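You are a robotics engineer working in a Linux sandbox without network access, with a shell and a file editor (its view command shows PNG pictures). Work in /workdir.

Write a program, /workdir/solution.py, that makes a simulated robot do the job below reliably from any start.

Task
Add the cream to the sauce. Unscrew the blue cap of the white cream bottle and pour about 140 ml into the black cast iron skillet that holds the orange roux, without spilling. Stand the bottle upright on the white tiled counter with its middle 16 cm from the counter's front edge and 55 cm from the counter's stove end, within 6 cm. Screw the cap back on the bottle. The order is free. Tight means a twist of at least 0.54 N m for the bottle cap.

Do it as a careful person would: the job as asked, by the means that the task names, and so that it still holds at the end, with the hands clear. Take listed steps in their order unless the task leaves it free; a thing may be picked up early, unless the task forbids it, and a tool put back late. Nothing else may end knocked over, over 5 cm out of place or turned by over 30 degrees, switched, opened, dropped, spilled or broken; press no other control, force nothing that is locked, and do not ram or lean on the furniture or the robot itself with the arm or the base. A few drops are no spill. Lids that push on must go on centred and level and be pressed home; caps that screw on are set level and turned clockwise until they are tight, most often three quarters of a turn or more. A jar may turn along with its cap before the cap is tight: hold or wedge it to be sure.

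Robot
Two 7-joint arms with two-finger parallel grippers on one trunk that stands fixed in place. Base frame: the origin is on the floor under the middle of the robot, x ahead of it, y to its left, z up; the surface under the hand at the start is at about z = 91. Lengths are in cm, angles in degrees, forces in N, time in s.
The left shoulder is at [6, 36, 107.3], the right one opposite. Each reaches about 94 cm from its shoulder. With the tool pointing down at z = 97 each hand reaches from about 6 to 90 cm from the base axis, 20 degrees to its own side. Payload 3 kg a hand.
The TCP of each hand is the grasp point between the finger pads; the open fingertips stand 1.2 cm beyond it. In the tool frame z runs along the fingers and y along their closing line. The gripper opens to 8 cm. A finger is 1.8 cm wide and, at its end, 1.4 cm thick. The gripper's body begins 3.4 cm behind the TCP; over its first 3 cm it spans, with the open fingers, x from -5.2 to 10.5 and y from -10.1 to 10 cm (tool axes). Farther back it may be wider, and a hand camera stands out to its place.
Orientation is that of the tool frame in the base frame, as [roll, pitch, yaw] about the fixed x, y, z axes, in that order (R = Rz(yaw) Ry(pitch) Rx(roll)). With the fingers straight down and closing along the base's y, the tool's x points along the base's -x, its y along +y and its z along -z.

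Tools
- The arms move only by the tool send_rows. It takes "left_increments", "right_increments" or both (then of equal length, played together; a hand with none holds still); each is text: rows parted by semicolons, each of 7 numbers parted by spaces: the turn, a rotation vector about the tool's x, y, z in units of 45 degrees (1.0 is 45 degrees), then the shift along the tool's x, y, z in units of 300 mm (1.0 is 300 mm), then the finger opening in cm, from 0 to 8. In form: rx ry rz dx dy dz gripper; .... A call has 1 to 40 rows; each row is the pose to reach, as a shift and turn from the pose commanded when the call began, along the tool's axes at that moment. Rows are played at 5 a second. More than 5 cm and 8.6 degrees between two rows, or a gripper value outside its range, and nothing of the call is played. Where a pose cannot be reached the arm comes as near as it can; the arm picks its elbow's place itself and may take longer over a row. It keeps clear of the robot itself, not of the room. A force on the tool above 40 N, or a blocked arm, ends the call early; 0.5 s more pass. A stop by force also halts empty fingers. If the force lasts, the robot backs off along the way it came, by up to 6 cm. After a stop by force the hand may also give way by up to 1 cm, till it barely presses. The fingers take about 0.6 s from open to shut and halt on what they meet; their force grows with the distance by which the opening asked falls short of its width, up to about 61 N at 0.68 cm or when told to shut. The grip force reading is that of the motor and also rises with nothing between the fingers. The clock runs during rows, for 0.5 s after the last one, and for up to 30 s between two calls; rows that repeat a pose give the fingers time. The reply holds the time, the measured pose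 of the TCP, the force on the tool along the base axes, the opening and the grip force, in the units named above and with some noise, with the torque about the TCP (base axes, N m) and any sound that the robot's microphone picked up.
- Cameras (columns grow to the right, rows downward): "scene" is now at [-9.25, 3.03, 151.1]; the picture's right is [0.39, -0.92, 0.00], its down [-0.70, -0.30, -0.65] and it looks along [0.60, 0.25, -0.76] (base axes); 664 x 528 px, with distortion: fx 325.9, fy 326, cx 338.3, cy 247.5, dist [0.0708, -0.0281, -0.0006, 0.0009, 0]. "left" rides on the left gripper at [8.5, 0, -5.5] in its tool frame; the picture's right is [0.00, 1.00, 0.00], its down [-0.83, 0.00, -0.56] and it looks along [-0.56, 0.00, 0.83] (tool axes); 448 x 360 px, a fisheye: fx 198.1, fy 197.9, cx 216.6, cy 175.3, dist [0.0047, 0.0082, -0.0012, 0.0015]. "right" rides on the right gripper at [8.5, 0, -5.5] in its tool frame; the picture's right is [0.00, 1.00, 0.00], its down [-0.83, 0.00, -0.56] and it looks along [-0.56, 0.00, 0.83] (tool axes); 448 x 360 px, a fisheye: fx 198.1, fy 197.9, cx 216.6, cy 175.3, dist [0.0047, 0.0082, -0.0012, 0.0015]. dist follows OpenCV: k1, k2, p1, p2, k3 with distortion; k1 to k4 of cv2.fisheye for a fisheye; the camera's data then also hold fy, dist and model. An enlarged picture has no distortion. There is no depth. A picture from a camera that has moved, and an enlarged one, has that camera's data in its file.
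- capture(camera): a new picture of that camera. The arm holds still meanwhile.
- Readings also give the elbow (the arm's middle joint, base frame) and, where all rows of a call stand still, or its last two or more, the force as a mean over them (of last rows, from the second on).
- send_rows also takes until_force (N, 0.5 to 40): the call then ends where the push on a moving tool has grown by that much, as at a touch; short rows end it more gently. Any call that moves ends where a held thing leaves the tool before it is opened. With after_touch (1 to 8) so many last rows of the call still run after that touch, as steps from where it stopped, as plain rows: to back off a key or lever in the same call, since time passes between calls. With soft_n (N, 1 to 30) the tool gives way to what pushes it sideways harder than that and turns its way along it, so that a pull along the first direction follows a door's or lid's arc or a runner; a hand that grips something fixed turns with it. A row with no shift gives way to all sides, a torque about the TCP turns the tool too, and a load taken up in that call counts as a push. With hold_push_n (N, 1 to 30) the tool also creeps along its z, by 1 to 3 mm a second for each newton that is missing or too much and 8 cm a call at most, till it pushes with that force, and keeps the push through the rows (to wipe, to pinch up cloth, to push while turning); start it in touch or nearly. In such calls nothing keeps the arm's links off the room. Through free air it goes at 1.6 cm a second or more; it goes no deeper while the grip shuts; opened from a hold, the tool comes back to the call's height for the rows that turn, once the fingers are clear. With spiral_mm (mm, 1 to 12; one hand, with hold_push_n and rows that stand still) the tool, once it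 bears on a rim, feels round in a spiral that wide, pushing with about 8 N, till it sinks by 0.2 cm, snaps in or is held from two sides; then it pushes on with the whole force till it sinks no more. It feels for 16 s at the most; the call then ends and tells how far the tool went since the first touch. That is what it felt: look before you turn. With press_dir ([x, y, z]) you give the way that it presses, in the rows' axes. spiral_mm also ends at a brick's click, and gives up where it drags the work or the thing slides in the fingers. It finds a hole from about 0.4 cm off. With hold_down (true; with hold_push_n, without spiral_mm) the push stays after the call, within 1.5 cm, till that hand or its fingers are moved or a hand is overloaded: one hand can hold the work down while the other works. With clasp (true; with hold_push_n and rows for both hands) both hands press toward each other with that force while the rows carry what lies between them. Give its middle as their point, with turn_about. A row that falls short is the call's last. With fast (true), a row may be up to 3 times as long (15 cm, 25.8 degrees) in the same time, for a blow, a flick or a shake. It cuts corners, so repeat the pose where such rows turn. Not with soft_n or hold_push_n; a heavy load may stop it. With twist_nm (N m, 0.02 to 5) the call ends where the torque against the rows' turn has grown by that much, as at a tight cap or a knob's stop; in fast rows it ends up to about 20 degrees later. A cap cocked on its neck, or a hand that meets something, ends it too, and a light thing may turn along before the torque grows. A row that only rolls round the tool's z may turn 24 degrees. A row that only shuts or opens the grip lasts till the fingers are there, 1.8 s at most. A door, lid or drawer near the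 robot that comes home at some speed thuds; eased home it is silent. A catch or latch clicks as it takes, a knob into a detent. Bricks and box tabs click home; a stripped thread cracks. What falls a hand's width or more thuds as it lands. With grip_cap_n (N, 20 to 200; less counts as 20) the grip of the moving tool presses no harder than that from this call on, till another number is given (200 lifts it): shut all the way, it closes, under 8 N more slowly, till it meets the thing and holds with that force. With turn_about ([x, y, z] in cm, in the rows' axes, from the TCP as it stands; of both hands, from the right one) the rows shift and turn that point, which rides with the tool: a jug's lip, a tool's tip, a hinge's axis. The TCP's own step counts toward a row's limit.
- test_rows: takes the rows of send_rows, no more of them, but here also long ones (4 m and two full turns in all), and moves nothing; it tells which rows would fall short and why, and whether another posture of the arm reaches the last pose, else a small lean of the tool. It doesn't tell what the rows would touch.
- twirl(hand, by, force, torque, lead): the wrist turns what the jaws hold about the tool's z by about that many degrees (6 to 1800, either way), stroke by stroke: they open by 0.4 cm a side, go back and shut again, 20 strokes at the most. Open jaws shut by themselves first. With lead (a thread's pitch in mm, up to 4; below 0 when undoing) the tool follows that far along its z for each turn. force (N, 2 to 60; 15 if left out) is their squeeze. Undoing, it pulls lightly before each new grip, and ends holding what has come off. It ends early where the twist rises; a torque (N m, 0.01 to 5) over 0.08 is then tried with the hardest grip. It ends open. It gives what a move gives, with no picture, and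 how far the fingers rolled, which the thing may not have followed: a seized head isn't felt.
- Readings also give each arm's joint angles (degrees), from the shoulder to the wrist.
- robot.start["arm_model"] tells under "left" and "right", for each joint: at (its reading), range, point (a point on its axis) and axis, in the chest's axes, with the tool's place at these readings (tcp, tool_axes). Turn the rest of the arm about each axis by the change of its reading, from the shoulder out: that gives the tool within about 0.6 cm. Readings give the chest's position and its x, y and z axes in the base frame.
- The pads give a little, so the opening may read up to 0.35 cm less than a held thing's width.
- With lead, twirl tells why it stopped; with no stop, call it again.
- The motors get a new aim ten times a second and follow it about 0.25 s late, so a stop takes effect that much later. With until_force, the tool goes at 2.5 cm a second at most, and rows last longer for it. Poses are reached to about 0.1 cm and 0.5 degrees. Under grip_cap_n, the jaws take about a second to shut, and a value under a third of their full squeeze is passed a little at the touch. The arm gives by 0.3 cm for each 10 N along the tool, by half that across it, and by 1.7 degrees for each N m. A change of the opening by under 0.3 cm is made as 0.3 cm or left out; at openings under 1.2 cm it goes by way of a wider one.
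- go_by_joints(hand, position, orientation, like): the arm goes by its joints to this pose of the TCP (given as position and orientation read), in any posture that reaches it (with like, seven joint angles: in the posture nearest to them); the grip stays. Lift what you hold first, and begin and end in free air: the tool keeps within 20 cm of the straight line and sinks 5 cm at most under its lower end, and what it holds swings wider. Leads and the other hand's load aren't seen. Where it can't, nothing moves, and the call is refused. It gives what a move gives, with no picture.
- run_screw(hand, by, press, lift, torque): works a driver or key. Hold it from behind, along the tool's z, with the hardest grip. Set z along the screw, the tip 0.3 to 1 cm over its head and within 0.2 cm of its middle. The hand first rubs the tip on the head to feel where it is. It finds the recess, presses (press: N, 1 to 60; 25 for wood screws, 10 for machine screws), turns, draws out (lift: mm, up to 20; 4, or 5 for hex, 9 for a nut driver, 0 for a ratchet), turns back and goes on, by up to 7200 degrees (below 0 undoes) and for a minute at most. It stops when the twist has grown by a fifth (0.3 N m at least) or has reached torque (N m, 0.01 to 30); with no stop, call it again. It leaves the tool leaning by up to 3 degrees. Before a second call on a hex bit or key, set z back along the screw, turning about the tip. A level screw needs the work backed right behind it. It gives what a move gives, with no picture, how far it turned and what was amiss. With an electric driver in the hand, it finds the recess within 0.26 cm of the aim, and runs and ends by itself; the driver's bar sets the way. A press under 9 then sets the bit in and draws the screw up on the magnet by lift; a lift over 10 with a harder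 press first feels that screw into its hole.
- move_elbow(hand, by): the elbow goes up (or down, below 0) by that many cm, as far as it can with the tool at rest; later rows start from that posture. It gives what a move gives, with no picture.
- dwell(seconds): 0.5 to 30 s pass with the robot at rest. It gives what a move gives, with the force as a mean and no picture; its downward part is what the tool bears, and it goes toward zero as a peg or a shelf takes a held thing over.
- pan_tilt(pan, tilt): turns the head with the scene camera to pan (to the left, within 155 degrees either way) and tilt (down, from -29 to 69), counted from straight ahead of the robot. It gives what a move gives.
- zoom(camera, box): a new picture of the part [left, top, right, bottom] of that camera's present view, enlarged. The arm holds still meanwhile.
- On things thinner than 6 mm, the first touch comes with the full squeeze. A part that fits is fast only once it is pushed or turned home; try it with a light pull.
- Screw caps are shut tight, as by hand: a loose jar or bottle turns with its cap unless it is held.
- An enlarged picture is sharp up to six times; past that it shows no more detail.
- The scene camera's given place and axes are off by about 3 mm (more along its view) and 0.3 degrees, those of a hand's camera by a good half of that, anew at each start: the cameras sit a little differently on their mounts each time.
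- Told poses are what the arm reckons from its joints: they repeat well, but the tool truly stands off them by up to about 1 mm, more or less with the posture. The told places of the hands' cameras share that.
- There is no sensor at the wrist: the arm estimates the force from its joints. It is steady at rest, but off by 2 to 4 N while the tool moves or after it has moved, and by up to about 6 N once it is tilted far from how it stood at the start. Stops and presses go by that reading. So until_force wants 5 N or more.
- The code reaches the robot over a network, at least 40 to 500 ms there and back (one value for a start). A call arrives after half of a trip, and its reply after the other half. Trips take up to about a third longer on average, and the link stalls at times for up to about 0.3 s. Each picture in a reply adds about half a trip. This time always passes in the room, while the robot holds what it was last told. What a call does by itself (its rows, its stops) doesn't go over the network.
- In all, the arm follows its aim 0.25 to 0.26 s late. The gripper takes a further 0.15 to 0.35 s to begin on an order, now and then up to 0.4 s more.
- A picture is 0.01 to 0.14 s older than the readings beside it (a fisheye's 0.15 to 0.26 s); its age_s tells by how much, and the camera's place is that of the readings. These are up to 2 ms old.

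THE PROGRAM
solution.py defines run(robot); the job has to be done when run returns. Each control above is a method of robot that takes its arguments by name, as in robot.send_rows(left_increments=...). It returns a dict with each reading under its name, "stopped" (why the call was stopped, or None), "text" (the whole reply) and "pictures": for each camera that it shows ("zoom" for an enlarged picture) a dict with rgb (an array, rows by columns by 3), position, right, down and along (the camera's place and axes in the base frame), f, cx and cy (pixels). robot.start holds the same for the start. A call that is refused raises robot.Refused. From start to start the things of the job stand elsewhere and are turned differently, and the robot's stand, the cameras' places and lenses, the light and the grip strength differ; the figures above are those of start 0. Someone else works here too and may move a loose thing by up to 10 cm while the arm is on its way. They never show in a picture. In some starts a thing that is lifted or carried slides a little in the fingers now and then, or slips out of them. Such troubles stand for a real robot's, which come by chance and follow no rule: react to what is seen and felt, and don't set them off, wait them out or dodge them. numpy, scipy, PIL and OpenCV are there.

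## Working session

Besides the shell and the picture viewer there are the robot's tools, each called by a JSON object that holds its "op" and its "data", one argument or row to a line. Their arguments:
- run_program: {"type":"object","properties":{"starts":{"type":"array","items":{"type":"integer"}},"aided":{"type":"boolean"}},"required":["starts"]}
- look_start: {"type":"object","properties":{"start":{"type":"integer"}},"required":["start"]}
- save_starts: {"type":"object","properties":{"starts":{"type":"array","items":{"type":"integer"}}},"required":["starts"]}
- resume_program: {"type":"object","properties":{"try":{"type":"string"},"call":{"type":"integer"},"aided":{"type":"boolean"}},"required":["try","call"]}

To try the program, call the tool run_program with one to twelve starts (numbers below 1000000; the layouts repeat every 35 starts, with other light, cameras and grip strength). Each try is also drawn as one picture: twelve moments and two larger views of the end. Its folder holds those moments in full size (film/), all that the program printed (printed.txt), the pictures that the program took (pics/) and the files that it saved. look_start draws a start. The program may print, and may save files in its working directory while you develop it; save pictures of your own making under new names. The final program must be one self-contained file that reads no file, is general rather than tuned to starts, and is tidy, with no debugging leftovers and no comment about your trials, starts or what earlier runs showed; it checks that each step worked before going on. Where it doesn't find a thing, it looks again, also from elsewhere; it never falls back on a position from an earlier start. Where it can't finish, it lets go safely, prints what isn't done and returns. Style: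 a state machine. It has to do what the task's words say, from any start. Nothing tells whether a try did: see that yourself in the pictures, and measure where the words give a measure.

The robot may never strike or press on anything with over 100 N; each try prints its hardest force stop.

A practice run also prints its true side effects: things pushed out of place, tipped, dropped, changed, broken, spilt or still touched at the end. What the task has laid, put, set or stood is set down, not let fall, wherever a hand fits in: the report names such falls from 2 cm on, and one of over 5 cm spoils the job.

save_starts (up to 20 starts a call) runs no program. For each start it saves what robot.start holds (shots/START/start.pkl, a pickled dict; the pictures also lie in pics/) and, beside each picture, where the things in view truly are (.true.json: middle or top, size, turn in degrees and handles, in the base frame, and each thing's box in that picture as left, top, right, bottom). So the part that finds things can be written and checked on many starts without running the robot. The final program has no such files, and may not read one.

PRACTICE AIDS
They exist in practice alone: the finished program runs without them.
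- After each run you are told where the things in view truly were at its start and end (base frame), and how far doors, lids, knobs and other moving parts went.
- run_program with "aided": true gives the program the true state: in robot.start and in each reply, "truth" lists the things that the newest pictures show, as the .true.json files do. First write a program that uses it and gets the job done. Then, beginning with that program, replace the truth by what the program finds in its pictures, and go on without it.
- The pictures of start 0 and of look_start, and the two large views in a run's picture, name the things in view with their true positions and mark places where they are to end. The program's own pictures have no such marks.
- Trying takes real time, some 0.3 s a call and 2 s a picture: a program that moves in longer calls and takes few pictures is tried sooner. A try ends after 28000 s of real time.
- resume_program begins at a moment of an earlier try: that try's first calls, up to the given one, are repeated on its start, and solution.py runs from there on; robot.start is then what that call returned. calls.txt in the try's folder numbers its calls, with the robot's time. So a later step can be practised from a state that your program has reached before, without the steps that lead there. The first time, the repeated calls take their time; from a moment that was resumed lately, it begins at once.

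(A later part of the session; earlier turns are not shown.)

```bash
cd /workdir; ls; ls dev runs; cat dev/p1_head.py
```

```text
dev
pics
runs
shots
solution.py
start0
tmp
dev:
base.py
e1.py
e2.py
e3.py
e4.py
e5.py
e6.py
e7.py
e8.py
e9.py
kin.py
mont.py
p1_head.py
t1.py
t2.py
t3.py
t4.py
t5.py
t6.py
t7.py
t8.py
vis.py

runs:
003_start0
004_start0
005_start0
006_start0
007_start0
008_start0
009_start0
010_start0
011_start0
012_start0
"""Adds cream to the sauce in the skillet, then leaves the bottle capped at its place.

Lengths are in cm, angles in degrees, volumes in ml; places are in the robot's base frame.
"""
from collections import Counter

import cv2
import numpy as np
from scipy import ndimage
from scipy.optimize import brentq, least_squares
from scipy.spatial.transform import Rotation

# The job
DOSE = 140.0
DOSE_SLACK = 12.0
FROM_FRONT = 16.0
FROM_STOVE = 55.0
PLACE_SLACK = 5.0
TIGHT = 0.8
COUNTER_Z = 91.0

# The bottle; heights count from its foot
BODY_R = 3.75
BORE_R = 3.65
MOUTH_R = 1.95
MOUTH_H = 18.14
NECK_LENGTH = 2.0
CAP_R = 2.4
CAP_THICK = 1.5
CAP_H = 17.67
BORE_PROFILE = ([0.0, NECK_LENGTH, 3.0, 4.3, 5.3, 17.9], [MOUTH_R, MOUTH_R, 2.75, 3.45, BORE_R, BORE_R])

# The skillet
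PAN_R = 12.2
PAN_H = 5.0
PAN_HANDLE = 26.0

# The grippers
HANDS = ("left", "right")
OPEN = 8.0
HOLD_H = 6.5
HOLD_DEPTH = 0.45
HOLD_HEADING = 100.0

UP = np.array([0.0, 0.0, 1.0])


# ---------------------------------------------------------------- geometry

def unit(v):
    return v / np.linalg.norm(v, axis=-1, keepdims=True)


def level_dir(heading):
    """Horizontal unit vector(s) at a heading."""
    a = np.radians(heading)
    return np.stack([np.cos(a), np.sin(a), np.zeros_like(a)], axis=-1)


def heading_of(v):
    return float(np.degrees(np.arctan2(v[1], v[0])))


def at_height(point, z):
    return np.array([point[0], point[1], z])


def gap(a, b):
    """Distance between two points as seen from above."""
    return float(np.hypot(a[0] - b[0], a[1] - b[1]))


def turn(axis, angle):
    return Rotation.from_rotvec(np.radians(angle) * axis).as_matrix()


def tool_axes(heading, dip):
    """The fingers point along the heading, dipped under the horizontal, with the camera on top."""
    ahead, left = level_dir(heading), level_dir(heading + 90.0)
    return turn(left, dip) @ np.column_stack([UP, -left, ahead])


def circle(axis, radius, count):
    u = unit(np.cross(axis, np.eye(3)[np.argmin(np.abs(axis))]))
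    a = np.linspace(0.0, 2 * np.pi, count, endpoint=False)[:, None]
    return radius * (np.cos(a) * u + np.sin(a) * np.cross(axis, u))


# ---------------------------------------------------------------- cameras

def project(cam, points):
    """Pixels (column, row) at which a camera sees points."""
    d = np.asarray(points, float) - cam["position"]
    x, y, z = d @ cam["right"], d @ cam["down"], d @ cam["along"]
    k = cam.get("dist")
    if cam.get("model") == "fisheye":
        r = np.hypot(x, y) + 1e-12
        t = np.arctan2(r, z)
        scale = t * (1 + k[0] * t**2 + k[1] * t**4 + k[2] * t**6 + k[3] * t**8) / r
        x, y = x * scale, y * scale
    else:
        z = np.maximum(z, 1e-3)
        x, y = x / z, y / z
        if k is not None:
            r2 = np.minimum(x * x + y * y, 2.5)
            scale = 1 + k[0] * r2 + k[1] * r2**2 + k[4] * r2**3
            x, y = x * scale, y * scale
    return np.stack([cam["cx"] + cam["f"] * x, cam["cy"] + cam.get("fy", cam["f"]) * y], axis=-1)


def ray(cam, pixel):
    """Unit vector from a camera through a pixel."""
    x = (pixel[0] - cam["cx"]) / cam["f"]
    y = (pixel[1] - cam["cy"]) / cam.get("fy", cam["f"])
    side = unit(x * cam["right"] + (y + 1e-9) * cam["down"])
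    t = np.linspace(0.0, 1.45, 600)[:, None]
    fan = np.cos(t) * cam["along"] + np.sin(t) * side
    middle = np.array([cam["cx"], cam["cy"]])
    reach = np.linalg.norm(project(cam, cam["position"] + fan) - middle, axis=1)
    t = np.interp(np.linalg.norm(pixel - middle), reach, t[:, 0])
    return np.cos(t) * cam["along"] + np.sin(t) * side


def sample(image, pixels):
    """Image values at a grid of pixels; nan outside the image."""
    pixels = np.clip(pixels, -1e4, 1e4).astype(np.float32)
    return cv2.remap(image.astype(np.float32), pixels[..., 0], pixels[..., 1], cv2.INTER_LINEAR,
                     borderMode=cv2.BORDER_CONSTANT, borderValue=(np.nan,) * 4)


def grid(origin, first, second, a, b):
    """Points origin + a * first + b * second, with a along the rows and b along the columns."""
    return origin + a[:, None, None] * first + b[None, :, None] * second


def log_brightness(pic, blur=0.7):
    return np.log(cv2.GaussianBlur(pic["rgb"].astype(np.float32).mean(axis=2), (0, 0), blur) + 6.0)


def blueness(pic, blur=0.7):
    """Log ratio of blue to red; zero on white and grey things, whatever the camera's colour cast."""
    rgb = cv2.GaussianBlur((pic["rgb"] / pic["white"]).astype(np.float32), (0, 0), blur) + 8.0
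    return np.log(rgb[..., 2] / rgb[..., 0])


def white_of(pic):
    """The colour cast of a wide picture, from its bright parts."""
    rgb = pic["rgb"].reshape(-1, 3).astype(float)
    rgb = rgb[rgb.max(axis=1) < 252]
    white = np.median(rgb[rgb[:, 2] >= np.percentile(rgb[:, 2], 85)], axis=0)
    return white / white.mean()


def disc(radius):
    size = 2 * int(radius) + 1
    return cv2.getStructuringElement(cv2.MORPH_ELLIPSE, (size, size))


def peak(scores):
    return np.unravel_index(np.argmax(scores), scores.shape)


# ---------------------------------------------------------------- finding things

def find_front_edge(pic):
    """A point of the counter's front edge and the heading that leads from it to the wall."""
    light = log_brightness(pic)
    depths, across = np.arange(5.0, 50.0, 0.25), np.arange(-35.0, 25.0, 0.5)
    white = np.percentile(light, 80)
    best, found = 0.4, None
    for heading in np.arange(-20.0, 20.1, 0.5):
        inward = level_dir(heading)
        view = sample(light, project(pic, grid(COUNTER_Z * UP, inward, level_dir(heading + 90), depths, across)))
        edge = np.clip(np.nan_to_num(view[26:-8] - view[22:-12]), -0.2, 0.3).mean(axis=1)
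        over_cupboard = np.median(np.nan_to_num(view[28:-6] - view[:-34]), axis=1)
        uneven = np.median(np.abs(np.nan_to_num(view[34:] - view[26:-8])), axis=1)
        too_dark = np.maximum(white - 0.25 - np.median(np.nan_to_num(view[28:-6]), axis=1), 0.0)
        score = 2 * edge + np.minimum(over_cupboard, 0.3) - uneven - 2 * too_dark
        if score.max() > best:
            best, found = score.max(), (COUNTER_Z * UP + depths[24 + score.argmax()] * inward, heading)
    return found


def find_counter(pic, pan):
    """The counter's front corner at the stove, and the heading from its front edge to the wall.

    The stove is told by its front burner; the counter ends where tile changes to enamel before it.
    """
    edge = find_front_edge(pic)
    if edge is None:
        return None
    origin, heading = edge
    inward, leftward = level_dir(heading), level_dir(heading + 90)
    cell = 0.25
    depths, across = np.arange(5.0, 55.0, cell), np.arange(-15.0, 95.0, cell)
    plane = grid(origin, inward, leftward, depths, across)
    light, blue = sample(log_brightness(pic), project(pic, plane)), sample(blueness(pic), project(pic, plane))

    filled = np.nan_to_num(light, nan=np.nanmedian(light))
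    core = cv2.dilate(cv2.GaussianBlur(filled, (0, 0), 0.7 / cell), disc(2.2 / cell))
    around = [ndimage.shift(filled, 8.5 / cell * level_dir(h)[:2], order=0, mode="nearest") for h in range(0, 360, 20)]
    burner = np.percentile(around, 35, axis=0) - core
    burner[(depths < 14) | (depths > 28)] = 0
    burner[np.linalg.norm(plane - pan, axis=2) < PAN_R + 7] = 0
    tops = (burner == ndimage.maximum_filter(burner, int(16 / cell))) & (burner > max(0.4, 0.6 * burner.max()))
    if not tops.any():
        return None
    burner_at = across[np.nonzero(tops)[1].min()]

    tile = light - 3 * blue
    step = np.median(np.nan_to_num(tile[:, :-6] - tile[:, 6:]), axis=0)
    places = across[3:-3]
    step[(places < burner_at - 19) | (places > burner_at - 13.5)] = 0
    if step.max() < 0.04:
        return None
    return origin + places[step.argmax()] * leftward, heading


def find_skillet(pic):
    """The middle of the skillet's rim and the heading of its handle."""
    cell = 0.5
    xs, ys = np.arange(5.0, 85.0, cell), np.arange(-55.0, 65.0, cell)
    plane = grid((COUNTER_Z + 1.5) * UP, level_dir(0.0), level_dir(90.0), xs, ys)
    pixels = project(pic, plane)
    light = log_brightness(pic)
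    top_light, top_blue = sample(light, pixels), sample(blueness(pic), pixels)
    white = top_light > np.nanpercentile(top_light, 70)
    orange = (top_blue < np.median(top_blue[white]) - 0.5) & (top_light > np.median(top_light[white]) - 0.85)
    pool = disc(8.5 / cell).astype(np.float32)
    cover = cv2.filter2D(orange.astype(np.float32), -1, pool / pool.sum(), borderType=cv2.BORDER_CONSTANT)

    headings = np.arange(0.0, 360.0, 4.0)
    spokes = level_dir(headings)
    shifts = np.arange(-5.0, 5.01, 0.25)
    for _ in range(4):
        if cover.max() < 0.25:
            break
        rough = plane[peak(cover)]
        cover[np.linalg.norm(plane - rough, axis=2) < 14] = 0
        middles = grid(at_height(rough, COUNTER_Z + PAN_H), level_dir(0.0), level_dir(90.0), shifts, shifts)
        middles = middles.reshape(-1, 1, 3)
        inside, outside = (sample(light, project(pic, middles + r * spokes)) for r in (PAN_R - 0.5, PAN_R + 0.6))
        rim = np.clip(np.nan_to_num(outside - inside), -0.5, 1.0).mean(axis=1)
        if rim.max() > 0.42:
            middle = middles[rim.argmax(), 0]
            bars = middle + np.arange(PAN_R + 2, PAN_HANDLE - 3)[:, None, None] * spokes
            dark = np.nan_to_num(sample(light, project(pic, bars - 0.5 * UP)), nan=6.0).mean(axis=0)
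            return middle, headings[dark.argmin()]
    return None


def blue_spots(pic):
    """Pixels of a wide picture that may show the cap, likeliest first."""
    light = log_brightness(pic, 1.5)
    score = blueness(pic, 1.5) - 0.3 * np.maximum(light - np.percentile(light, 80) + 0.9, 0.0)
    rows, columns = np.nonzero((score == ndimage.maximum_filter(score, 31)) & (score > 0.16))
    return [np.array([columns[i], rows[i]], float) for i in np.argsort(-score[rows, columns])[:4]]


def blue_blobs(pic):
    """Solid blue patches, largest first: the ray to each and the distance a cap would have there."""
    mask = (blueness(pic, 1.0) > 0.3).astype(np.uint8)
    count, labels, stats, middles = cv2.connectedComponentsWithStats(cv2.morphologyEx(mask, cv2.MORPH_OPEN, disc(2)))
    blobs = []
    for i in sorted(range(1, count), key=lambda i: -stats[i, cv2.CC_STAT_AREA])[:6]:
        hull = cv2.convexHull(np.argwhere(labels == i)[:, ::-1].astype(np.float32))[:, 0]
        if stats[i, cv2.CC_STAT_AREA] < 0.8 * cv2.contourArea(hull):
            continue
        rays = np.array([ray(pic, pixel) for pixel in hull])
        spread = np.linalg.norm(rays[:, None] - rays[None], axis=2).max() + 2 / pic["f"]
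        blobs.append((ray(pic, middles[i]), np.hypot(2 * CAP_R, 0.6 * CAP_THICK) / spread))
    return blobs


def fit_cap(pic, middle, axis=UP):
    """Fits the cap's outline to the border of the blue area; gives the cap's middle."""
    rgb = cv2.GaussianBlur(pic["rgb"].astype(np.float32), (0, 0), 0.8)
    blue = blueness(pic, 1.0)
    rim = circle(axis, CAP_R, 64)
    shape = np.vstack([rim + 0.5 * CAP_THICK * axis, rim - 0.5 * CAP_THICK * axis])
    for span in (0.3, 0.15, 0.07, 0.07):
        corners = shape[cv2.convexHull(project(pic, middle + shape).astype(np.float32), returnPoints=False)[:, 0]]
        corners = np.vstack([corners, corners[:1]])
        run = np.r_[0, np.cumsum(np.linalg.norm(np.diff(project(pic, middle + corners), axis=0), axis=1))]
        stations = np.linspace(0, run[-1], 90, endpoint=False)
        outline = np.column_stack([np.interp(stations, run, c) for c in corners.T])
        pixels = project(pic, middle + outline)
        along = unit(np.roll(pixels, -1, axis=0) - np.roll(pixels, 1, axis=0))
        normals = np.column_stack([along[:, 1], -along[:, 0]])
        normals *= np.sign(np.sum(normals * (pixels - pixels.mean(axis=0))))
        size = run[-1] / (2 * np.pi)
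        steps = np.arange(-(span * size + 4), span * size + 4, 0.5)
        lines = pixels[:, None] + steps[None, :, None] * normals[:, None]
        fall = -ndimage.gaussian_filter1d(np.clip(sample(blue, lines), 0.0, 0.5), 3, axis=1, order=1)
        change = np.linalg.norm(ndimage.gaussian_filter1d(sample(rgb, lines), 1.5, axis=1, order=1), axis=2)
        fall, change = np.nan_to_num(fall), np.nan_to_num(change)
        near = np.abs(steps - steps[fall.argmax(axis=1)][:, None] - 1.0) <= 2.5
        edges = pixels + steps[(change * near).argmax(axis=1)][:, None] * normals
        seen = fall.max(axis=1) > 0.015
        if seen.mean() < 0.45:
            return None
        fit = least_squares(lambda m: np.sum((project(pic, m + outline) - edges) * normals, axis=1)[seen] / size,
                            middle, loss="cauchy", f_scale=span / 6)
        middle = fit.x
    agreeing = np.sum(np.abs(fit.fun) < 0.025 + 0.5 / size)
    return middle if agreeing > 0.5 * len(outline) else None


def fit_mouth(pic, guess):
    """The middle of the upright open bottle's rim, seen from above."""
    light = log_brightness(pic, 1.0)
    spokes = circle(UP, 1.0, 72)
    shifts = np.arange(-1.5, 1.51, 0.05)
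    middles = np.vstack([grid(guess + dz * UP, level_dir(0.0), level_dir(90.0), shifts, shifts).reshape(-1, 1, 3)
                         for dz in (-0.3, 0.0, 0.3)])
    lip, inside = (sample(light, project(pic, middles + r * spokes)) for r in (MOUTH_R + 0.05, MOUTH_R - 0.08))
    middle = middles[np.clip(np.nan_to_num(lip - inside), -0.2, 0.2).mean(axis=1).argmax(), 0]
    for span in (0.16, 0.08):
        points = middle + (MOUTH_R + np.arange(-span, span, 0.005))[None, :, None] * spokes[:, None]
        lines = project(pic, points)
        rise = np.nan_to_num(ndimage.gaussian_filter1d(np.exp(sample(light, lines)), 3, axis=1, order=1))
        edges = lines[np.arange(len(spokes)), rise.argmax(axis=1)]
        outward = unit(lines[:, -1] - lines[:, 0])
        fit = least_squares(lambda m: np.sum((project(pic, m + MOUTH_R * spokes) - edges) * outward, axis=1),
                            middle, loss="cauchy", f_scale=0.7)
        middle = fit.x
    return middle if np.mean(np.abs(fit.fun) < 1.2) > 0.6 else None


LEVEL_DEPTHS = np.arange(5.0, 17.5, 0.025)


def level_evidence(pic, mouth):
    """For each depth under the rim, how plainly a level line crosses the far inner wall there."""
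    eye = pic["position"]
    sector = level_dir(heading_of(mouth - eye) + np.arange(-55.0, 55.0, 0.5))
    wall = mouth + BORE_R * sector[None] - LEVEL_DEPTHS[:, None, None] * UP
    visible = np.ones(wall.shape[:2], bool)
    for z in (mouth[2], mouth[2] - NECK_LENGTH):
        crossing = eye + (wall - eye) * ((z - eye[2]) / (wall[..., 2:] - eye[2]))
        visible &= np.linalg.norm((crossing - mouth)[..., :2], axis=2) < MOUTH_R - 0.15
    view = sample(log_brightness(pic, 0.5), project(pic, wall))
    rise = np.nan_to_num(ndimage.gaussian_filter(view, (2.5, 4), order=(1, 0))) / 0.025
    rise -= ndimage.median_filter(rise, (41, 1))
    return np.sum(np.clip(rise, -1.0, 1.0) * visible, axis=1) / np.maximum(visible.sum(axis=1), 100)


# ---------------------------------------------------------------- the cream

def cream_under(drop, tilt):
    """Cream in the tilted bottle when its surface lies so far under the lowest point of the rim."""
    step = 0.05
    depths = np.arange(step / 2, BORE_PROFILE[0][-1], step)
    radii = np.interp(depths, *BORE_PROFILE)
    t = np.radians(max(tilt, 1.0))
    x = np.clip(((depths * np.cos(t) - drop) / np.sin(t) - MOUTH_R) / radii, -1.0, 1.0)
    return float(np.sum(radii**2 * (np.arccos(-x) + x * np.sqrt(1 - x * x))) * step)
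```

```bash
cd /workdir; cat dev/base.py; cat dev/vis.py; cat dev/t7.py; cat dev/mont.py
```

```text
import numpy as np, cv2, pickle, time
from scipy.spatial.transform import Rotation as Rot
np.set_printoptions(precision=2,suppress=True,linewidth=200)
UP=np.array([0,0,1.])
class Arm:
    def __init__(s, start, hand):
        m=start['arm_model'][hand]
        s.at=np.array(m['at']); s.rng=np.array(m['range'])
        s.pt=np.array(m['point'])+start['chest position']
        s.ax=np.array(m['axis']); s.ax/=np.linalg.norm(s.ax,axis=1)[:,None]
        s.tcp=np.array(m['tcp'])+start['chest position']
        s.R=Rot.from_matrix(np.array(m['tool_axes']).T).as_matrix()
    def fk(s,q):
        R=np.eye(3);t=np.zeros(3);P=[];A=[]
        for i in range(7):
            P.append(R@s.pt[i]+t);A.append(R@s.ax[i])
            Ri=Rot.from_rotvec(s.ax[i]*np.radians(q[i]-s.at[i])).as_matrix()
            t=t+R@(s.pt[i]-Ri@s.pt[i]);R=R@Ri
        return R@s.tcp+t,R@s.R,np.array(P),np.array(A)
    def ik(s,p,R,q0,it=200):
        q=np.array(q0,float)
        for _ in range(it):
            pp,RR,P,A=s.fk(q)
            e=np.r_[(p-pp)/30,Rot.from_matrix(R@RR.T).as_rotvec()]
            if np.linalg.norm(e)<1e-4:break
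            J=np.r_[np.cross(A,pp-P).T/30,A.T]
            dq=J.T@np.linalg.solve(J@J.T+1e-3*np.eye(6),e)
            dq*=min(1,0.2/np.abs(dq).max())
            q=np.clip(q+np.degrees(dq),s.rng[:,0],s.rng[:,1])
        return q,np.linalg.norm(e[:3])*30,np.degrees(np.linalg.norm(e[3:]))
def aim(yaw,pitch):
    y,p=np.radians([yaw,pitch])
    z=np.array([np.cos(y)*np.cos(p),np.sin(y)*np.cos(p),-np.sin(p)])
    x=np.array([np.cos(y)*np.sin(p),np.sin(y)*np.sin(p),np.cos(p)])
    return np.c_[x,np.cross(z,x),z]
FLIP=np.diag([-1.,-1,1])
class Rig:
    def __init__(s,robot):
        s.r=robot;s.last=dict(robot.start)
        s.grip={h:(8. if s.last[h+'_width']>7.8 else 0.) for h in('left','right')}
        s.model={h:Arm(robot.start,h) for h in('left','right')} if 'arm_model' in robot.start else None
    def call(s,name,**k):
        w=time.time();r=getattr(s.r,name)(**k);open('wall.txt','a').write('%s %s %.1f %s\n'%(time.strftime('%X'),name,time.time()-w,r.get('t')))
        s.last.update(r)
        if r['stopped']:print('STOPPED',name,r['stopped'])
        ex=[l for l in r['text'].split('\n') if not l.startswith(('t:','left_','right_','chest','head','taken','left joints','right joints')) and 'times; it has' not in l]
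        if ex:print('  [',name,']',ex)
        return r
    def pose(s,h):
        return np.array(s.last[h+'_position']),Rot.from_euler('xyz',s.last[h+'_orientation'],degrees=True).as_matrix()
    def rows(s,h,poses):
        p0,R0=s.pose(h)
        return '; '.join(' '.join('%.5f'%v for v in [*(Rot.from_matrix(R0.T@R).as_rotvec(degrees=True)/45),*(R0.T@(p-p0)/30),s.grip[h]]) for p,R in poses)
    def play(s,h,poses,**k):
        for i in range(0,len(poses),40):
            r=s.call('send_rows',**{h+'_increments':s.rows(h,poses[i:i+40])},**k)
            if r['stopped']:break
        return r
    def line(s,h,p,R=None,step=3.5,turn=6.):
        p0,R0=s.pose(h);R=R0 if R is None else R;p=np.array(p,float)
        w=Rot.from_matrix(R@R0.T).as_rotvec()
        n=int(np.ceil(1.5*max(np.linalg.norm(p-p0)/step,np.degrees(np.linalg.norm(w))/turn,0.1)))
        u=np.arange(1,n+1)/n;u=u*u*(3-2*u)
        return [(p0+a*(p-p0),Rot.from_rotvec(a*w).as_matrix()@R0) for a in u]
    def move(s,h,p,R=None,step=4.5,turn=8.,**k):
        return s.play(h,s.line(h,p,R,step,turn),**k)
    def jaws(s,h,w,n=2,**k):
        s.grip[h]=w
        return s.play(h,[s.pose(h)]*n,**k)
    def joints(s,h,p,R,like):
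        return s.call('go_by_joints',hand=h,position=[float(a) for a in p],orientation=[float(a) for a in Rot.from_matrix(R).as_euler('xyz',degrees=True)],like=[float(a) for a in like])
    def show(s,tag,h):
        L=s.last
        print(tag,'t',L['t'],h,L[h+'_position'],L[h+'_orientation'],'F',L[h+'_contact_force'],'T',L[h+'_torque'],'w',L[h+'_width'],L[h+'_grasp_force'],'q',L[h+'_joint angles'])
    def truth(s,n):
        return next((t for t in s.last.get('truth',[]) if t['name']==n),None)
    def cap(s,c): return s.call('capture',camera=c)['pictures'][c]
    def zoomat(s,P,half):
        p=s.scene
        d=np.array(P)-p['position']; x=d@p['right']/(d@p['along']); y=d@p['down']/(d@p['along'])
        k=p['dist']; r2=x*x+y*y; f=1+k[0]*r2+k[1]*r2*r2
        u,v=p['cx']+p['f']*x*f, p['cy']+p['fy']*y*f
        return s.call('zoom',camera='scene',box=[int(u-half),int(v-half*.8),int(u+half),int(v+half*.8)])['pictures']['zoom']
def project(p,P):
    d=np.atleast_2d(P)-np.array(p['position']);x,y,z=d@p['right'],d@p['down'],d@p['along']
    k=p.get('dist');m=p.get('model')
    if m=='fisheye':
        r=np.hypot(x,y)+1e-12;t=np.arctan2(r,z);s=t*(1+k[0]*t**2+k[1]*t**4+k[2]*t**6+k[3]*t**8)/r;x,y=x*s,y*s
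    else:
        x,y=x/z,y/z
        if m:
            r2=x*x+y*y;s=1+k[0]*r2+k[1]*r2**2+k[4]*r2**3
            x,y=x*s+2*k[2]*x*y+k[3]*(r2+2*x*x),y*s+k[2]*(r2+2*y*y)+2*k[3]*x*y
    return np.c_[p['cx']+p['f']*x,p['cy']+p.get('fy',p['f'])*y]
def handcam(g,h):
    p,R=g.pose(h)
    return dict(position=p+R@[8.5,0,-5.5],right=R@[0,1,0],down=R@[-.8255,0,-.5645],along=R@[-.5645,0,.8255],f=198.1,fy=197.9,cx=216.6,cy=175.3,dist=[.0047,.0082,-.0012,.0015],model='fisheye')
def hzoom(g,h,P,rad):
    c=handcam(g,h);u,v=project(c,P)[0];half=rad/np.linalg.norm(P-c['position'])*c['f']
    return g.call('zoom',camera=h,box=[int(u-half*1.25),max(0,int(v-half)),int(u+half*1.25),int(v+half)])['pictures']['zoom']
from base import *
import json,glob
from scipy import ndimage as ndi
from scipy.optimize import least_squares
def load(f):
    p=json.load(open(f[:-4]+'.json'))
    for k in('position','right','down','along'):p[k]=np.array(p[k])
    p['rgb']=cv2.imread(f)[:,:,::-1].copy();return p
def samp(im,uv):
    return ndi.map_coordinates(im,[uv[:,1],uv[:,0]],order=1,mode='nearest')
def ortho(p,c,half,res):
    a=np.arange(-half,half,res);X,Y=np.meshgrid(-a,-a,indexing='ij')
    uv=project(p,np.c_[X.ravel()+c[0],Y.ravel()+c[1],np.full(X.size,c[2])]).astype(np.float32).reshape(*X.shape,2)
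    return cv2.remap(p['rgb'],uv[...,0],uv[...,1],cv2.INTER_LINEAR)
from p1_head import *
import p1_head
import pickle,json,time
from vis import load
np.set_printoptions(precision=2,suppress=True,linewidth=200)
for s in range(35):
    p=pickle.load(open(f'../shots/{s}/start.pkl','rb'))['pictures']['scene'];p['white']=white_of(p)
    T={t['name']:t for t in json.load(open(f'../shots/{s}/pics/000_scene.true.json'))['things']}
    c=T['front counter']['top'];cor=np.array([c[0]-13,c[1]+82,91]);t0=time.time()
    K=T['cast iron skillet'];pc=np.array(K['centre'])-6.6*level_dir(K['yaw'])
    if s<3:
        L=log_brightness(p);sp=level_dir(np.arange(0,360,4.));sh=np.arange(-2,2,.2);M=grid(at_height(pc,96),level_dir(0.),level_dir(90.),sh,sh).reshape(-1,1,3)
        print([(float(r),np.clip(np.nan_to_num(sample(L,project(p,M+(r+.3)*sp))-sample(L,project(p,M+(r-.3)*sp))),-.5,1).mean(1).max().round(2).item()) for r in np.arange(11,13.5,.25)])
    k=find_skillet(p);f=find_counter(p,pc)
    B=[np.linalg.norm(u-project(p,np.array(T['crema bottle']['centre'])+[0,0,8.7])).round().item() for u in blue_spots(p)]
    print(s,f and ((f[0]-cor)[:2],float(f[1])),k and ((k[0]-pc)[:2],float((k[1]-K['yaw']+180)%360-180)),B,round(time.time()-t0,1))
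import sys,glob,cv2,numpy as np
out,cols,w=sys.argv[1],int(sys.argv[2]),int(sys.argv[3])
fs=[f for a in sys.argv[4:] for f in sorted(glob.glob(a))]
h=int(w*.8);rows=(len(fs)+cols-1)//cols
M=np.zeros((rows*h,cols*w,3),np.uint8)
for i,f in enumerate(fs):
    im=cv2.imread(f);s=min(w/im.shape[1],h/im.shape[0]);im=cv2.resize(im,None,fx=s,fy=s,interpolation=cv2.INTER_AREA if s<1 else cv2.INTER_CUBIC)[:h,:w].copy()
    parts=f.split('/');tag=(parts[-3].split('start')[-1]+' ' if len(parts)>2 else '')+parts[-1][:-4]
    cv2.putText(im,tag,(3,14),0,.45,(0,255,0),1)
    M[i//cols*h:i//cols*h+im.shape[0],i%cols*w:i%cols*w+im.shape[1]]=im
cv2.imwrite(out,M)
```

```bash
cd /workdir; for i in 3 4 5 8 9; do echo "=== e$i"; cat dev/e$i.py; done
```

```text
=== e3
def run(robot):
    g=Rig(robot)
    h='right'
    p,R=g.pose(h)
    def w(tag,s=2):
        r=g.call('dwell',seconds=s);print(tag,r['t'],r[h+'_mean force'],r[h+'_torque'],r[h+'_joint angles'])
    A=p+[3,0,10]
    g.move(h,A,R,step=2)
    for k in range(4):
        g.move(h,A+3*UP,R);g.move(h,A,R);w('from above')
        g.move(h,A-3*UP,R);g.move(h,A,R);w('from below')
    for k in range(2):
        g.move(h,A,aim(100,35));w('tilt')
        g.move(h,A,R);w('untilt')
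        g.move(h,A+3*UP,R);g.move(h,A,R);w('from above')
        g.move(h,A-3*UP,R);g.move(h,A,R);w('from below')
    for k in range(3):w('rest',5)
    for k in range(1,6):
        g.move(h,A+.3*k*UP,R);w('creep')
=== e4
def run(robot):
    g=Rig(robot)
    h='right'
    p,R=g.pose('left');g.move('left',[45,35,128],R)
    g.scene=g.cap('scene')
    p,R=g.pose(h)
    lip=np.array([18.1-7.96,0,.55+2.0])
    pan=np.array([30.2,14.2,0]);yaw=125;fw=aim(yaw,0)[:,2]
    def pose(t):
        R=aim(yaw,t);a=np.radians(t)
        L=pan-2*fw+UP*(97.5+18.1*np.cos(a)+1.75*np.sin(a))
        return L-R@lip,R
    g.move(h,p+8*UP,R,step=3)
    g.move(h,*pose(40),step=3,turn=5);g.show('40',h)
    for t in range(48,76,3):
        g.play(h,g.line(h,*pose(t),turn=4.6));t0=g.last['t'];f=[g.last[h+'_contact_force'][2]]
        for k in range(3):
            r=g.call('dwell',seconds=1);f.append((round(r['t']-t0,1),r[h+'_mean force'][2]))
            if k==0:g.zoomat(pan+UP*101,75)
        print(t,round(np.degrees(np.arccos(g.pose(h)[1][2,0])),2),t0,f,g.truth('crema bottle')['tilt'],g.last[h+'_joint angles'][6])
    for k in range(5):
        r=g.call('dwell',seconds=2);print(r['t'],r[h+'_mean force'])
    g.zoomat(pan+UP*101,75)
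    g.move(h,*pose(40),turn=5);g.zoomat(pan+UP*95,75)
=== e5
def run(robot):
    g=Rig(robot)
    h='right'
    g.scene=g.cap('scene')
    lip=np.array([18.1-7.96,0,.55+2.0])
    pan=np.array([30.2,14.2,0]);yaw=125;fw=aim(yaw,0)[:,2]
    def pose(t):
        R=aim(yaw,t);a=np.radians(t)
        L=pan-2*fw+UP*(97.5+max(0,18.1*np.cos(a))+1.75*np.sin(a))
        return L-R@lip,R
    for t in [77,79,81,83,85]:
        g.play(h,[pose(t)]);t0=g.last['t'];f=[g.last[h+'_contact_force'][2]]
        for k in range(5):
            r=g.call('dwell',seconds=.5 if k<3 else 1);f.append((round(r['t']-t0,1),r[h+'_mean force'][2]))
            if k in(0,4):g.zoomat(pan+UP*98,70)
        print(t,round(np.degrees(np.arccos(g.pose(h)[1][2,0])),2),t0,f,g.truth('crema bottle')['tilt'],g.last[h+'_joint angles'][6])
    g.move(h,*pose(40),turn=5);g.zoomat(pan+UP*95,75)
=== e8
def run(robot):
    g=Rig(robot)
    h='right'
    p,R=g.pose('left');g.move('left',[45,35,128],aim(190,90))
    g.scene=g.cap('scene')
    p,R=g.pose(h)
    lip=np.array([18.1-7.96,0,.55+2.0])
    pan=np.array([30.2,14.2,0]);yaw=125;fw=aim(yaw,0)[:,2]
    def pose(t):
        R=aim(yaw,t);a=np.radians(t)
        L=pan-2*fw+UP*(97.5+18.1*np.cos(a)+1.75*np.sin(a))
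        return L-R@lip,R
    g.move(h,p+8*UP,R)
    g.move(h,*pose(45),step=3,turn=6);g.show('45',h)
    g.play(h,[pose(t) for t in np.arange(47,81.1,2)]);t0=g.last['t'];g.show('81',h)
    for k in range(10):
        if k in(0,1,2,3,5,9):g.zoomat(pan+UP*98,70)
        r=g.call('pan_tilt',pan=0,tilt=45);print(round(r['t']-t0,1),r[h+'_contact_force'],r[h+'_torque'])
    g.move(h,*pose(40),turn=8);g.zoomat(pan+UP*100,75)
    g.move(h,p+8*UP,R)
    g.move(h,p,R,step=3)
    h='left'
    p,R=g.pose('right');mouth=p+.55*R[:,2];mouth[2]=109.1
    D=aim(190,90)
    for ht,ang in [(10,22),(10,15),(10,10)]:
        cam=mouth+ht*UP+D[:,0]*ht*np.tan(np.radians(ang))
        g.move(h,cam-D@[8.5,0,-5.5],D);g.show('look',h)
        hzoom(g,h,mouth,2.4)
    g.call('dwell',seconds=8);hzoom(g,h,mouth,2.4)
=== e9
def run(robot):
    g=Rig(robot)
    h='left'
    D=aim(190,90)
    c=np.array([31.2,-10.3,0])
    g.move(h,c+114*UP,D);g.cap(h);print(g.truth('bottle cap'))
    g.move(h,c+111.3*UP,D);g.cap(h)
    g.move(h,c+108.8*UP,D,step=.3,until_force=6);g.show('touch',h);print(g.truth('bottle cap'));g.cap(h)
    r=g.call('twirl',hand=h,by=720,force=25,torque=.8,lead=3);g.show('tw',h);g.show('tw','right');print(g.truth('bottle cap'),g.truth('crema bottle'));g.cap(h)
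    g.jaws(h,0,n=1,grip_cap_n=45);g.show('shut',h);g.show('shut','right')
    p,R=g.pose(h)
    g.play(h,[(p,R@Rot.from_rotvec([0,0,a],degrees=True).as_matrix()) for a in np.arange(1,15,1.)],twist_nm=.7);g.show('test',h);g.show('test','right');print(g.truth('bottle cap'),g.truth('crema bottle'))
    g.jaws(h,5.6,n=1);g.show('open',h);g.show('open','right')
```

View /workdir/start0/pics/000_scene.png

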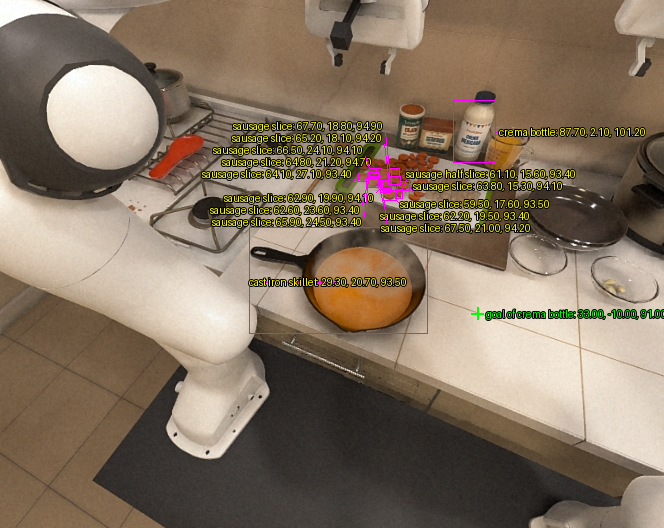

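```bash
cd /workdir/dev; sed -i 's/^PAN_R = 12.2/PAN_R = 12.75/' p1_head.py; cat t8.py; cat e1.py e2.py; python3 t7.py
```

```text
from p1_head import *
import pickle,json,time
from vis import load,ortho
np.set_printoptions(precision=2,suppress=True,linewidth=200)
ims=[]
for s in range(0,35,3):
    p=pickle.load(open(f'../shots/{s}/start.pkl','rb'))['pictures']['scene']
    T={t['name']:t for t in json.load(open(f'../shots/{s}/pics/000_scene.true.json'))['things']}
    c=T['front counter']['top'];K=T['cast iron skillet'];pc=np.array(K['centre'])-7.0*level_dir(K['yaw'])
    b=np.array(T['crema bottle']['centre'])
    pts=np.array([[b+[0,0,9.2],b+[-3.2,0,5.5],pc+[-3,0,-1],np.array(c)+[0,25,0],b+[6,0,15],b+[-38,0,-9]]])
    print(s,sample(cv2.blur(p['rgb'],(3,3)),project(p,pts))[0].round().astype(int).tolist(),sample(blueness(p,1.),project(p,pts))[0])
    if s in(3,21):
        ims.append(np.clip(blueness(p,1.)*150+150,0,255).astype(np.uint8)[50:410,200:648])
for f in ['004_start0/pics/008_right','004_start0/pics/015_right']:
    p=load('../runs/'+f+'.png');ims.append(np.clip(blueness(p,1.)*150+150,0,255).astype(np.uint8))
cv2.imwrite('../tmp/a.png',cv2.applyColorMap(np.hstack(ims),cv2.COLORMAP_JET))
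def run(robot):
    g=Rig(robot)
    b=g.truth('crema bottle');c=g.truth('front counter')
    goal=np.array([c['top'][0]+3,c['top'][1]+27,91.])
    cap=np.array([*b['centre'][:2],109.5])
    g.call('pan_tilt',pan=0,tilt=45)
    h='right'
    d=cap-g.model[h].pt[0];yaw=np.degrees(np.arctan2(d[1],d[0]))+15
    R=aim(yaw,0);fw=R[:,2]
    g.move(h,[55,-18,122],aim(60,0));g.show('pre0',h)
    g.move(h,cap-10*fw+2*UP,R);g.show('pre',h)
    g.cap(h);g.scene=g.cap('scene')
    g.move(h,cap-5*fw,R);g.show('pre',h);g.cap(h)
    g.move(h,cap-.3*fw,R,step=2);g.show('at',h);g.cap(h);g.zoomat(cap-5*UP,80)
    g.jaws(h,0);g.show('shut',h)
    g.move(h,cap+6*UP-1*fw,R,step=2);g.show('lift',h);g.cap(h);print(g.truth('crema bottle'))
    g.move(h,[60,cap[1]-3,cap[2]+6],aim(65,0),step=3);g.show('mid',h);g.cap('scene');print(g.truth('crema bottle'))
    R2=aim(100,0);fw=R2[:,2]
    g.move(h,goal+24*UP,R2,step=3);g.show('over',h);g.cap('scene');print(g.truth('crema bottle'))
    g.move(h,goal+19*UP,R2,step=2);g.show('low',h)
    g.move(h,goal+16*UP,R2,step=.4,until_force=6);g.show('down',h);print(g.truth('crema bottle'))
    g.jaws(h,8);g.show('open',h);g.cap(h);print(g.truth('crema bottle'))
    p,_=g.pose(h)
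    g.move(h,p-7*fw);g.show('back',h);g.cap(h)
    g.zoomat(goal+9*UP,80)
    b=g.truth('crema bottle');print(b)
    body=np.array([*b['centre'][:2],99.])
    g.move(h,body-7*fw,R2);g.show('prebody',h);g.cap(h)
    g.move(h,body-.55*fw,R2,step=1,until_force=8);g.show('body',h);g.cap(h);print(g.truth('crema bottle'))
    g.jaws(h,0);g.show('shut',h);g.cap(h);print(g.truth('crema bottle'))
    g.zoomat(goal+9*UP,110);g.cap('scene')
def run(robot):
    g=Rig(robot)
    print(robot.start.keys())
    h='left'
    g.scene=g.cap('scene')
    b=g.truth('bottle cap');print(b)
    p,R=g.pose('right');cap=p+.55*R[:,2];cap[2]=108.6
    D=aim(180,90)
    g.move(h,cap+8*UP,D);g.show('pre',h);g.cap(h)
    g.move(h,cap+.2*UP,D,step=2);g.show('at',h);g.cap(h);g.cap('scene')
    for i in range(2):
        r=g.call('twirl',hand=h,by=-900,force=30,torque=2.5,lead=-3);print(r['text']);g.show('tw',h);g.show('tw','right')
        g.cap('right');print(g.truth('bottle cap'),g.truth('crema bottle'))
        if r['left_width']<4.9:break
    g.grip[h]=0
    p,R=g.pose(h)
    g.move(h,p+4*UP,step=1,until_force=10,grip_cap_n=30);g.show('up',h);g.cap(h);g.cap('right');print(g.truth('bottle cap'),g.truth('crema bottle'))
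    g.zoomat(cap,70)
    g.move(h,p+12*UP+[8,0,0]);g.show('up',h);g.cap(h)
    g.move(h,p+12*UP+[18,20,0]);g.show('up',h);g.zoomat(cap,55)
[(11.0, 0.1599999964237213), (11.25, 0.1599999964237213), (11.5, 0.1599999964237213), (11.75, 0.17000000178813934), (12.0, 0.18000000715255737), (12.25, 0.25999999046325684), (12.5, 0.41999998688697815), (12.75, 0.5600000023841858), (13.0, 0.44999998807907104), (13.25, 0.3499999940395355)]
0 (array([-0.63, -1.11]), 0.5) (array([-0.72, -0.16]), -2.0) [4.0] 0.3
[(11.0, 0.17000000178813934), (11.25, 0.17000000178813934), (11.5, 0.1599999964237213), (11.75, 0.1599999964237213), (12.0, 0.1899999976158142), (12.25, 0.25), (12.5, 0.41999998688697815), (12.75, 0.5799999833106995), (13.0, 0.4699999988079071), (13.25, 0.36000001430511475)]
1 (array([-2.07, -1.78]), 2.0) (array([-0.57,  0.15]), -3.0) [3.0] 0.4
[(11.0, 0.17000000178813934), (11.25, 0.15000000596046448), (11.5, 0.15000000596046448), (11.75, 0.1599999964237213), (12.0, 0.1899999976158142), (12.25, 0.28999999165534973), (12.5, 0.47999998927116394), (12.75, 0.5400000214576721), (13.0, 0.36000001430511475), (13.25, 0.33000001311302185)]
2 (array([ -0.75, -28.75]), 0.0) (array([-1.27,  0.45]), -4.0) [5.0] 0.4
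3 (array([-0.53, -0.21]), 1.0) (array([ 0.05, -0.2 ]), 3.0) [2.0] 0.4
4 None (array([-0.88,  0.3 ]), -4.0) [3.0] 0.4
5 None (array([-0.63, -0.55]), 4.0) [2.0] 0.4
6 (array([ -1.01, -30.19]), 1.5) (array([-0.72,  0.27]), -1.0) [3.0] 0.4
7 (array([  0.23, -14.05]), 0.5) (array([-0.06,  0.63]), -2.0) [2.0] 0.4
8 (array([-0.35, -0.06]), 0.5) (array([-0.23,  0.25]), -1.0) [3.0] 0.4
9 (array([-0.77, -0.46]), 1.0) (array([-0.68,  0.6 ]), -1.0) [4.0] 0.4
10 (array([ -0.15, -22.81]), 0.5) (array([-0.54,  0.73]), -2.0) [3.0] 0.4
11 (array([-2.35, -1.04]), 2.0) (array([-0.92,  0.6 ]), -4.0) [4.0] 0.4
12 None (array([-0.82, -0.7 ]), 4.0) [4.0] 0.3
13 (array([ -0.67, -15.81]), 0.5) (array([-1.04, -0.09]), -4.0) [4.0] 0.4
14 (array([-0.44, -0.12]), 1.0) (array([-0.14,  0.61]), 0.0) [1.0] 0.4
15 (array([ -0.38, -20.06]), 0.5) (array([-0.87,  0.44]), -2.0) [3.0] 0.4
16 None (array([-0.53,  0.07]), -3.0) [2.0] 0.4
17 None (array([-0.78, -0.  ]), -1.0) [4.0, 80.0] 0.3
18 None (array([-1.05,  0.3 ]), -3.0) [6.0, 88.0] 0.4
19 (array([-0.84, -0.81]), 0.5) (array([-0.96,  0.13]), -2.0) [6.0] 0.4
20 (array([ -0.2 , -28.62]), 1.0) (array([-0.4 ,  0.59]), -3.0) [6.0, 89.0, 100.0] 0.4
21 None (array([-0.85, -0.44]), 5.0) [1.0] 0.4
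22 None (array([-0.57, -0.45]), 4.0) [3.0] 0.4
23 (array([  0.25, -23.5 ]), 0.0) (array([-0.25, -0.05]), -2.0) [2.0] 0.4
24 (array([  0.03, -15.06]), 0.5) (array([-0.5 ,  0.64]), -3.0) [3.0] 0.4
25 (array([-0.6 , -0.06]), 0.5) (array([-0.96,  0.38]), -2.0) [2.0] 0.4
26 (array([0.5 , 0.25]), 0.0) (array([-0.25,  0.45]), -2.0) [0.0] 0.4
27 (array([ -0.63, -25.56]), 0.5) (array([-1.  ,  0.45]), -2.0) [2.0] 0.4
28 (array([ -0.64, -23.56]), 0.5) (array([-1.25, -0.3 ]), -2.0) [5.0] 0.4
29 (array([ -0.63, -25.56]), 0.5) (array([-1.25,  0.45]), -2.0) [3.0] 0.4
30 (array([ -0.29, -23.37]), 1.0) (array([-0.75,  0.45]), -2.0) [3.0] 0.4
31 (array([  0.25, -18.  ]), 0.0) (array([-0.25,  0.7 ]), -2.0) [2.0] 0.4
32 None (array([-0.25,  0.7 ]), -2.0) [1.0] 0.4
33 (array([  0.57, -19.3 ]), 0.5) (array([0. , 0.2]), -2.0) [1.0] 0.3
34 (array([ -0.25, -23.5 ]), 0.0) (array([-0.5, -0.3]), -2.0) [6.0] 0.3
```

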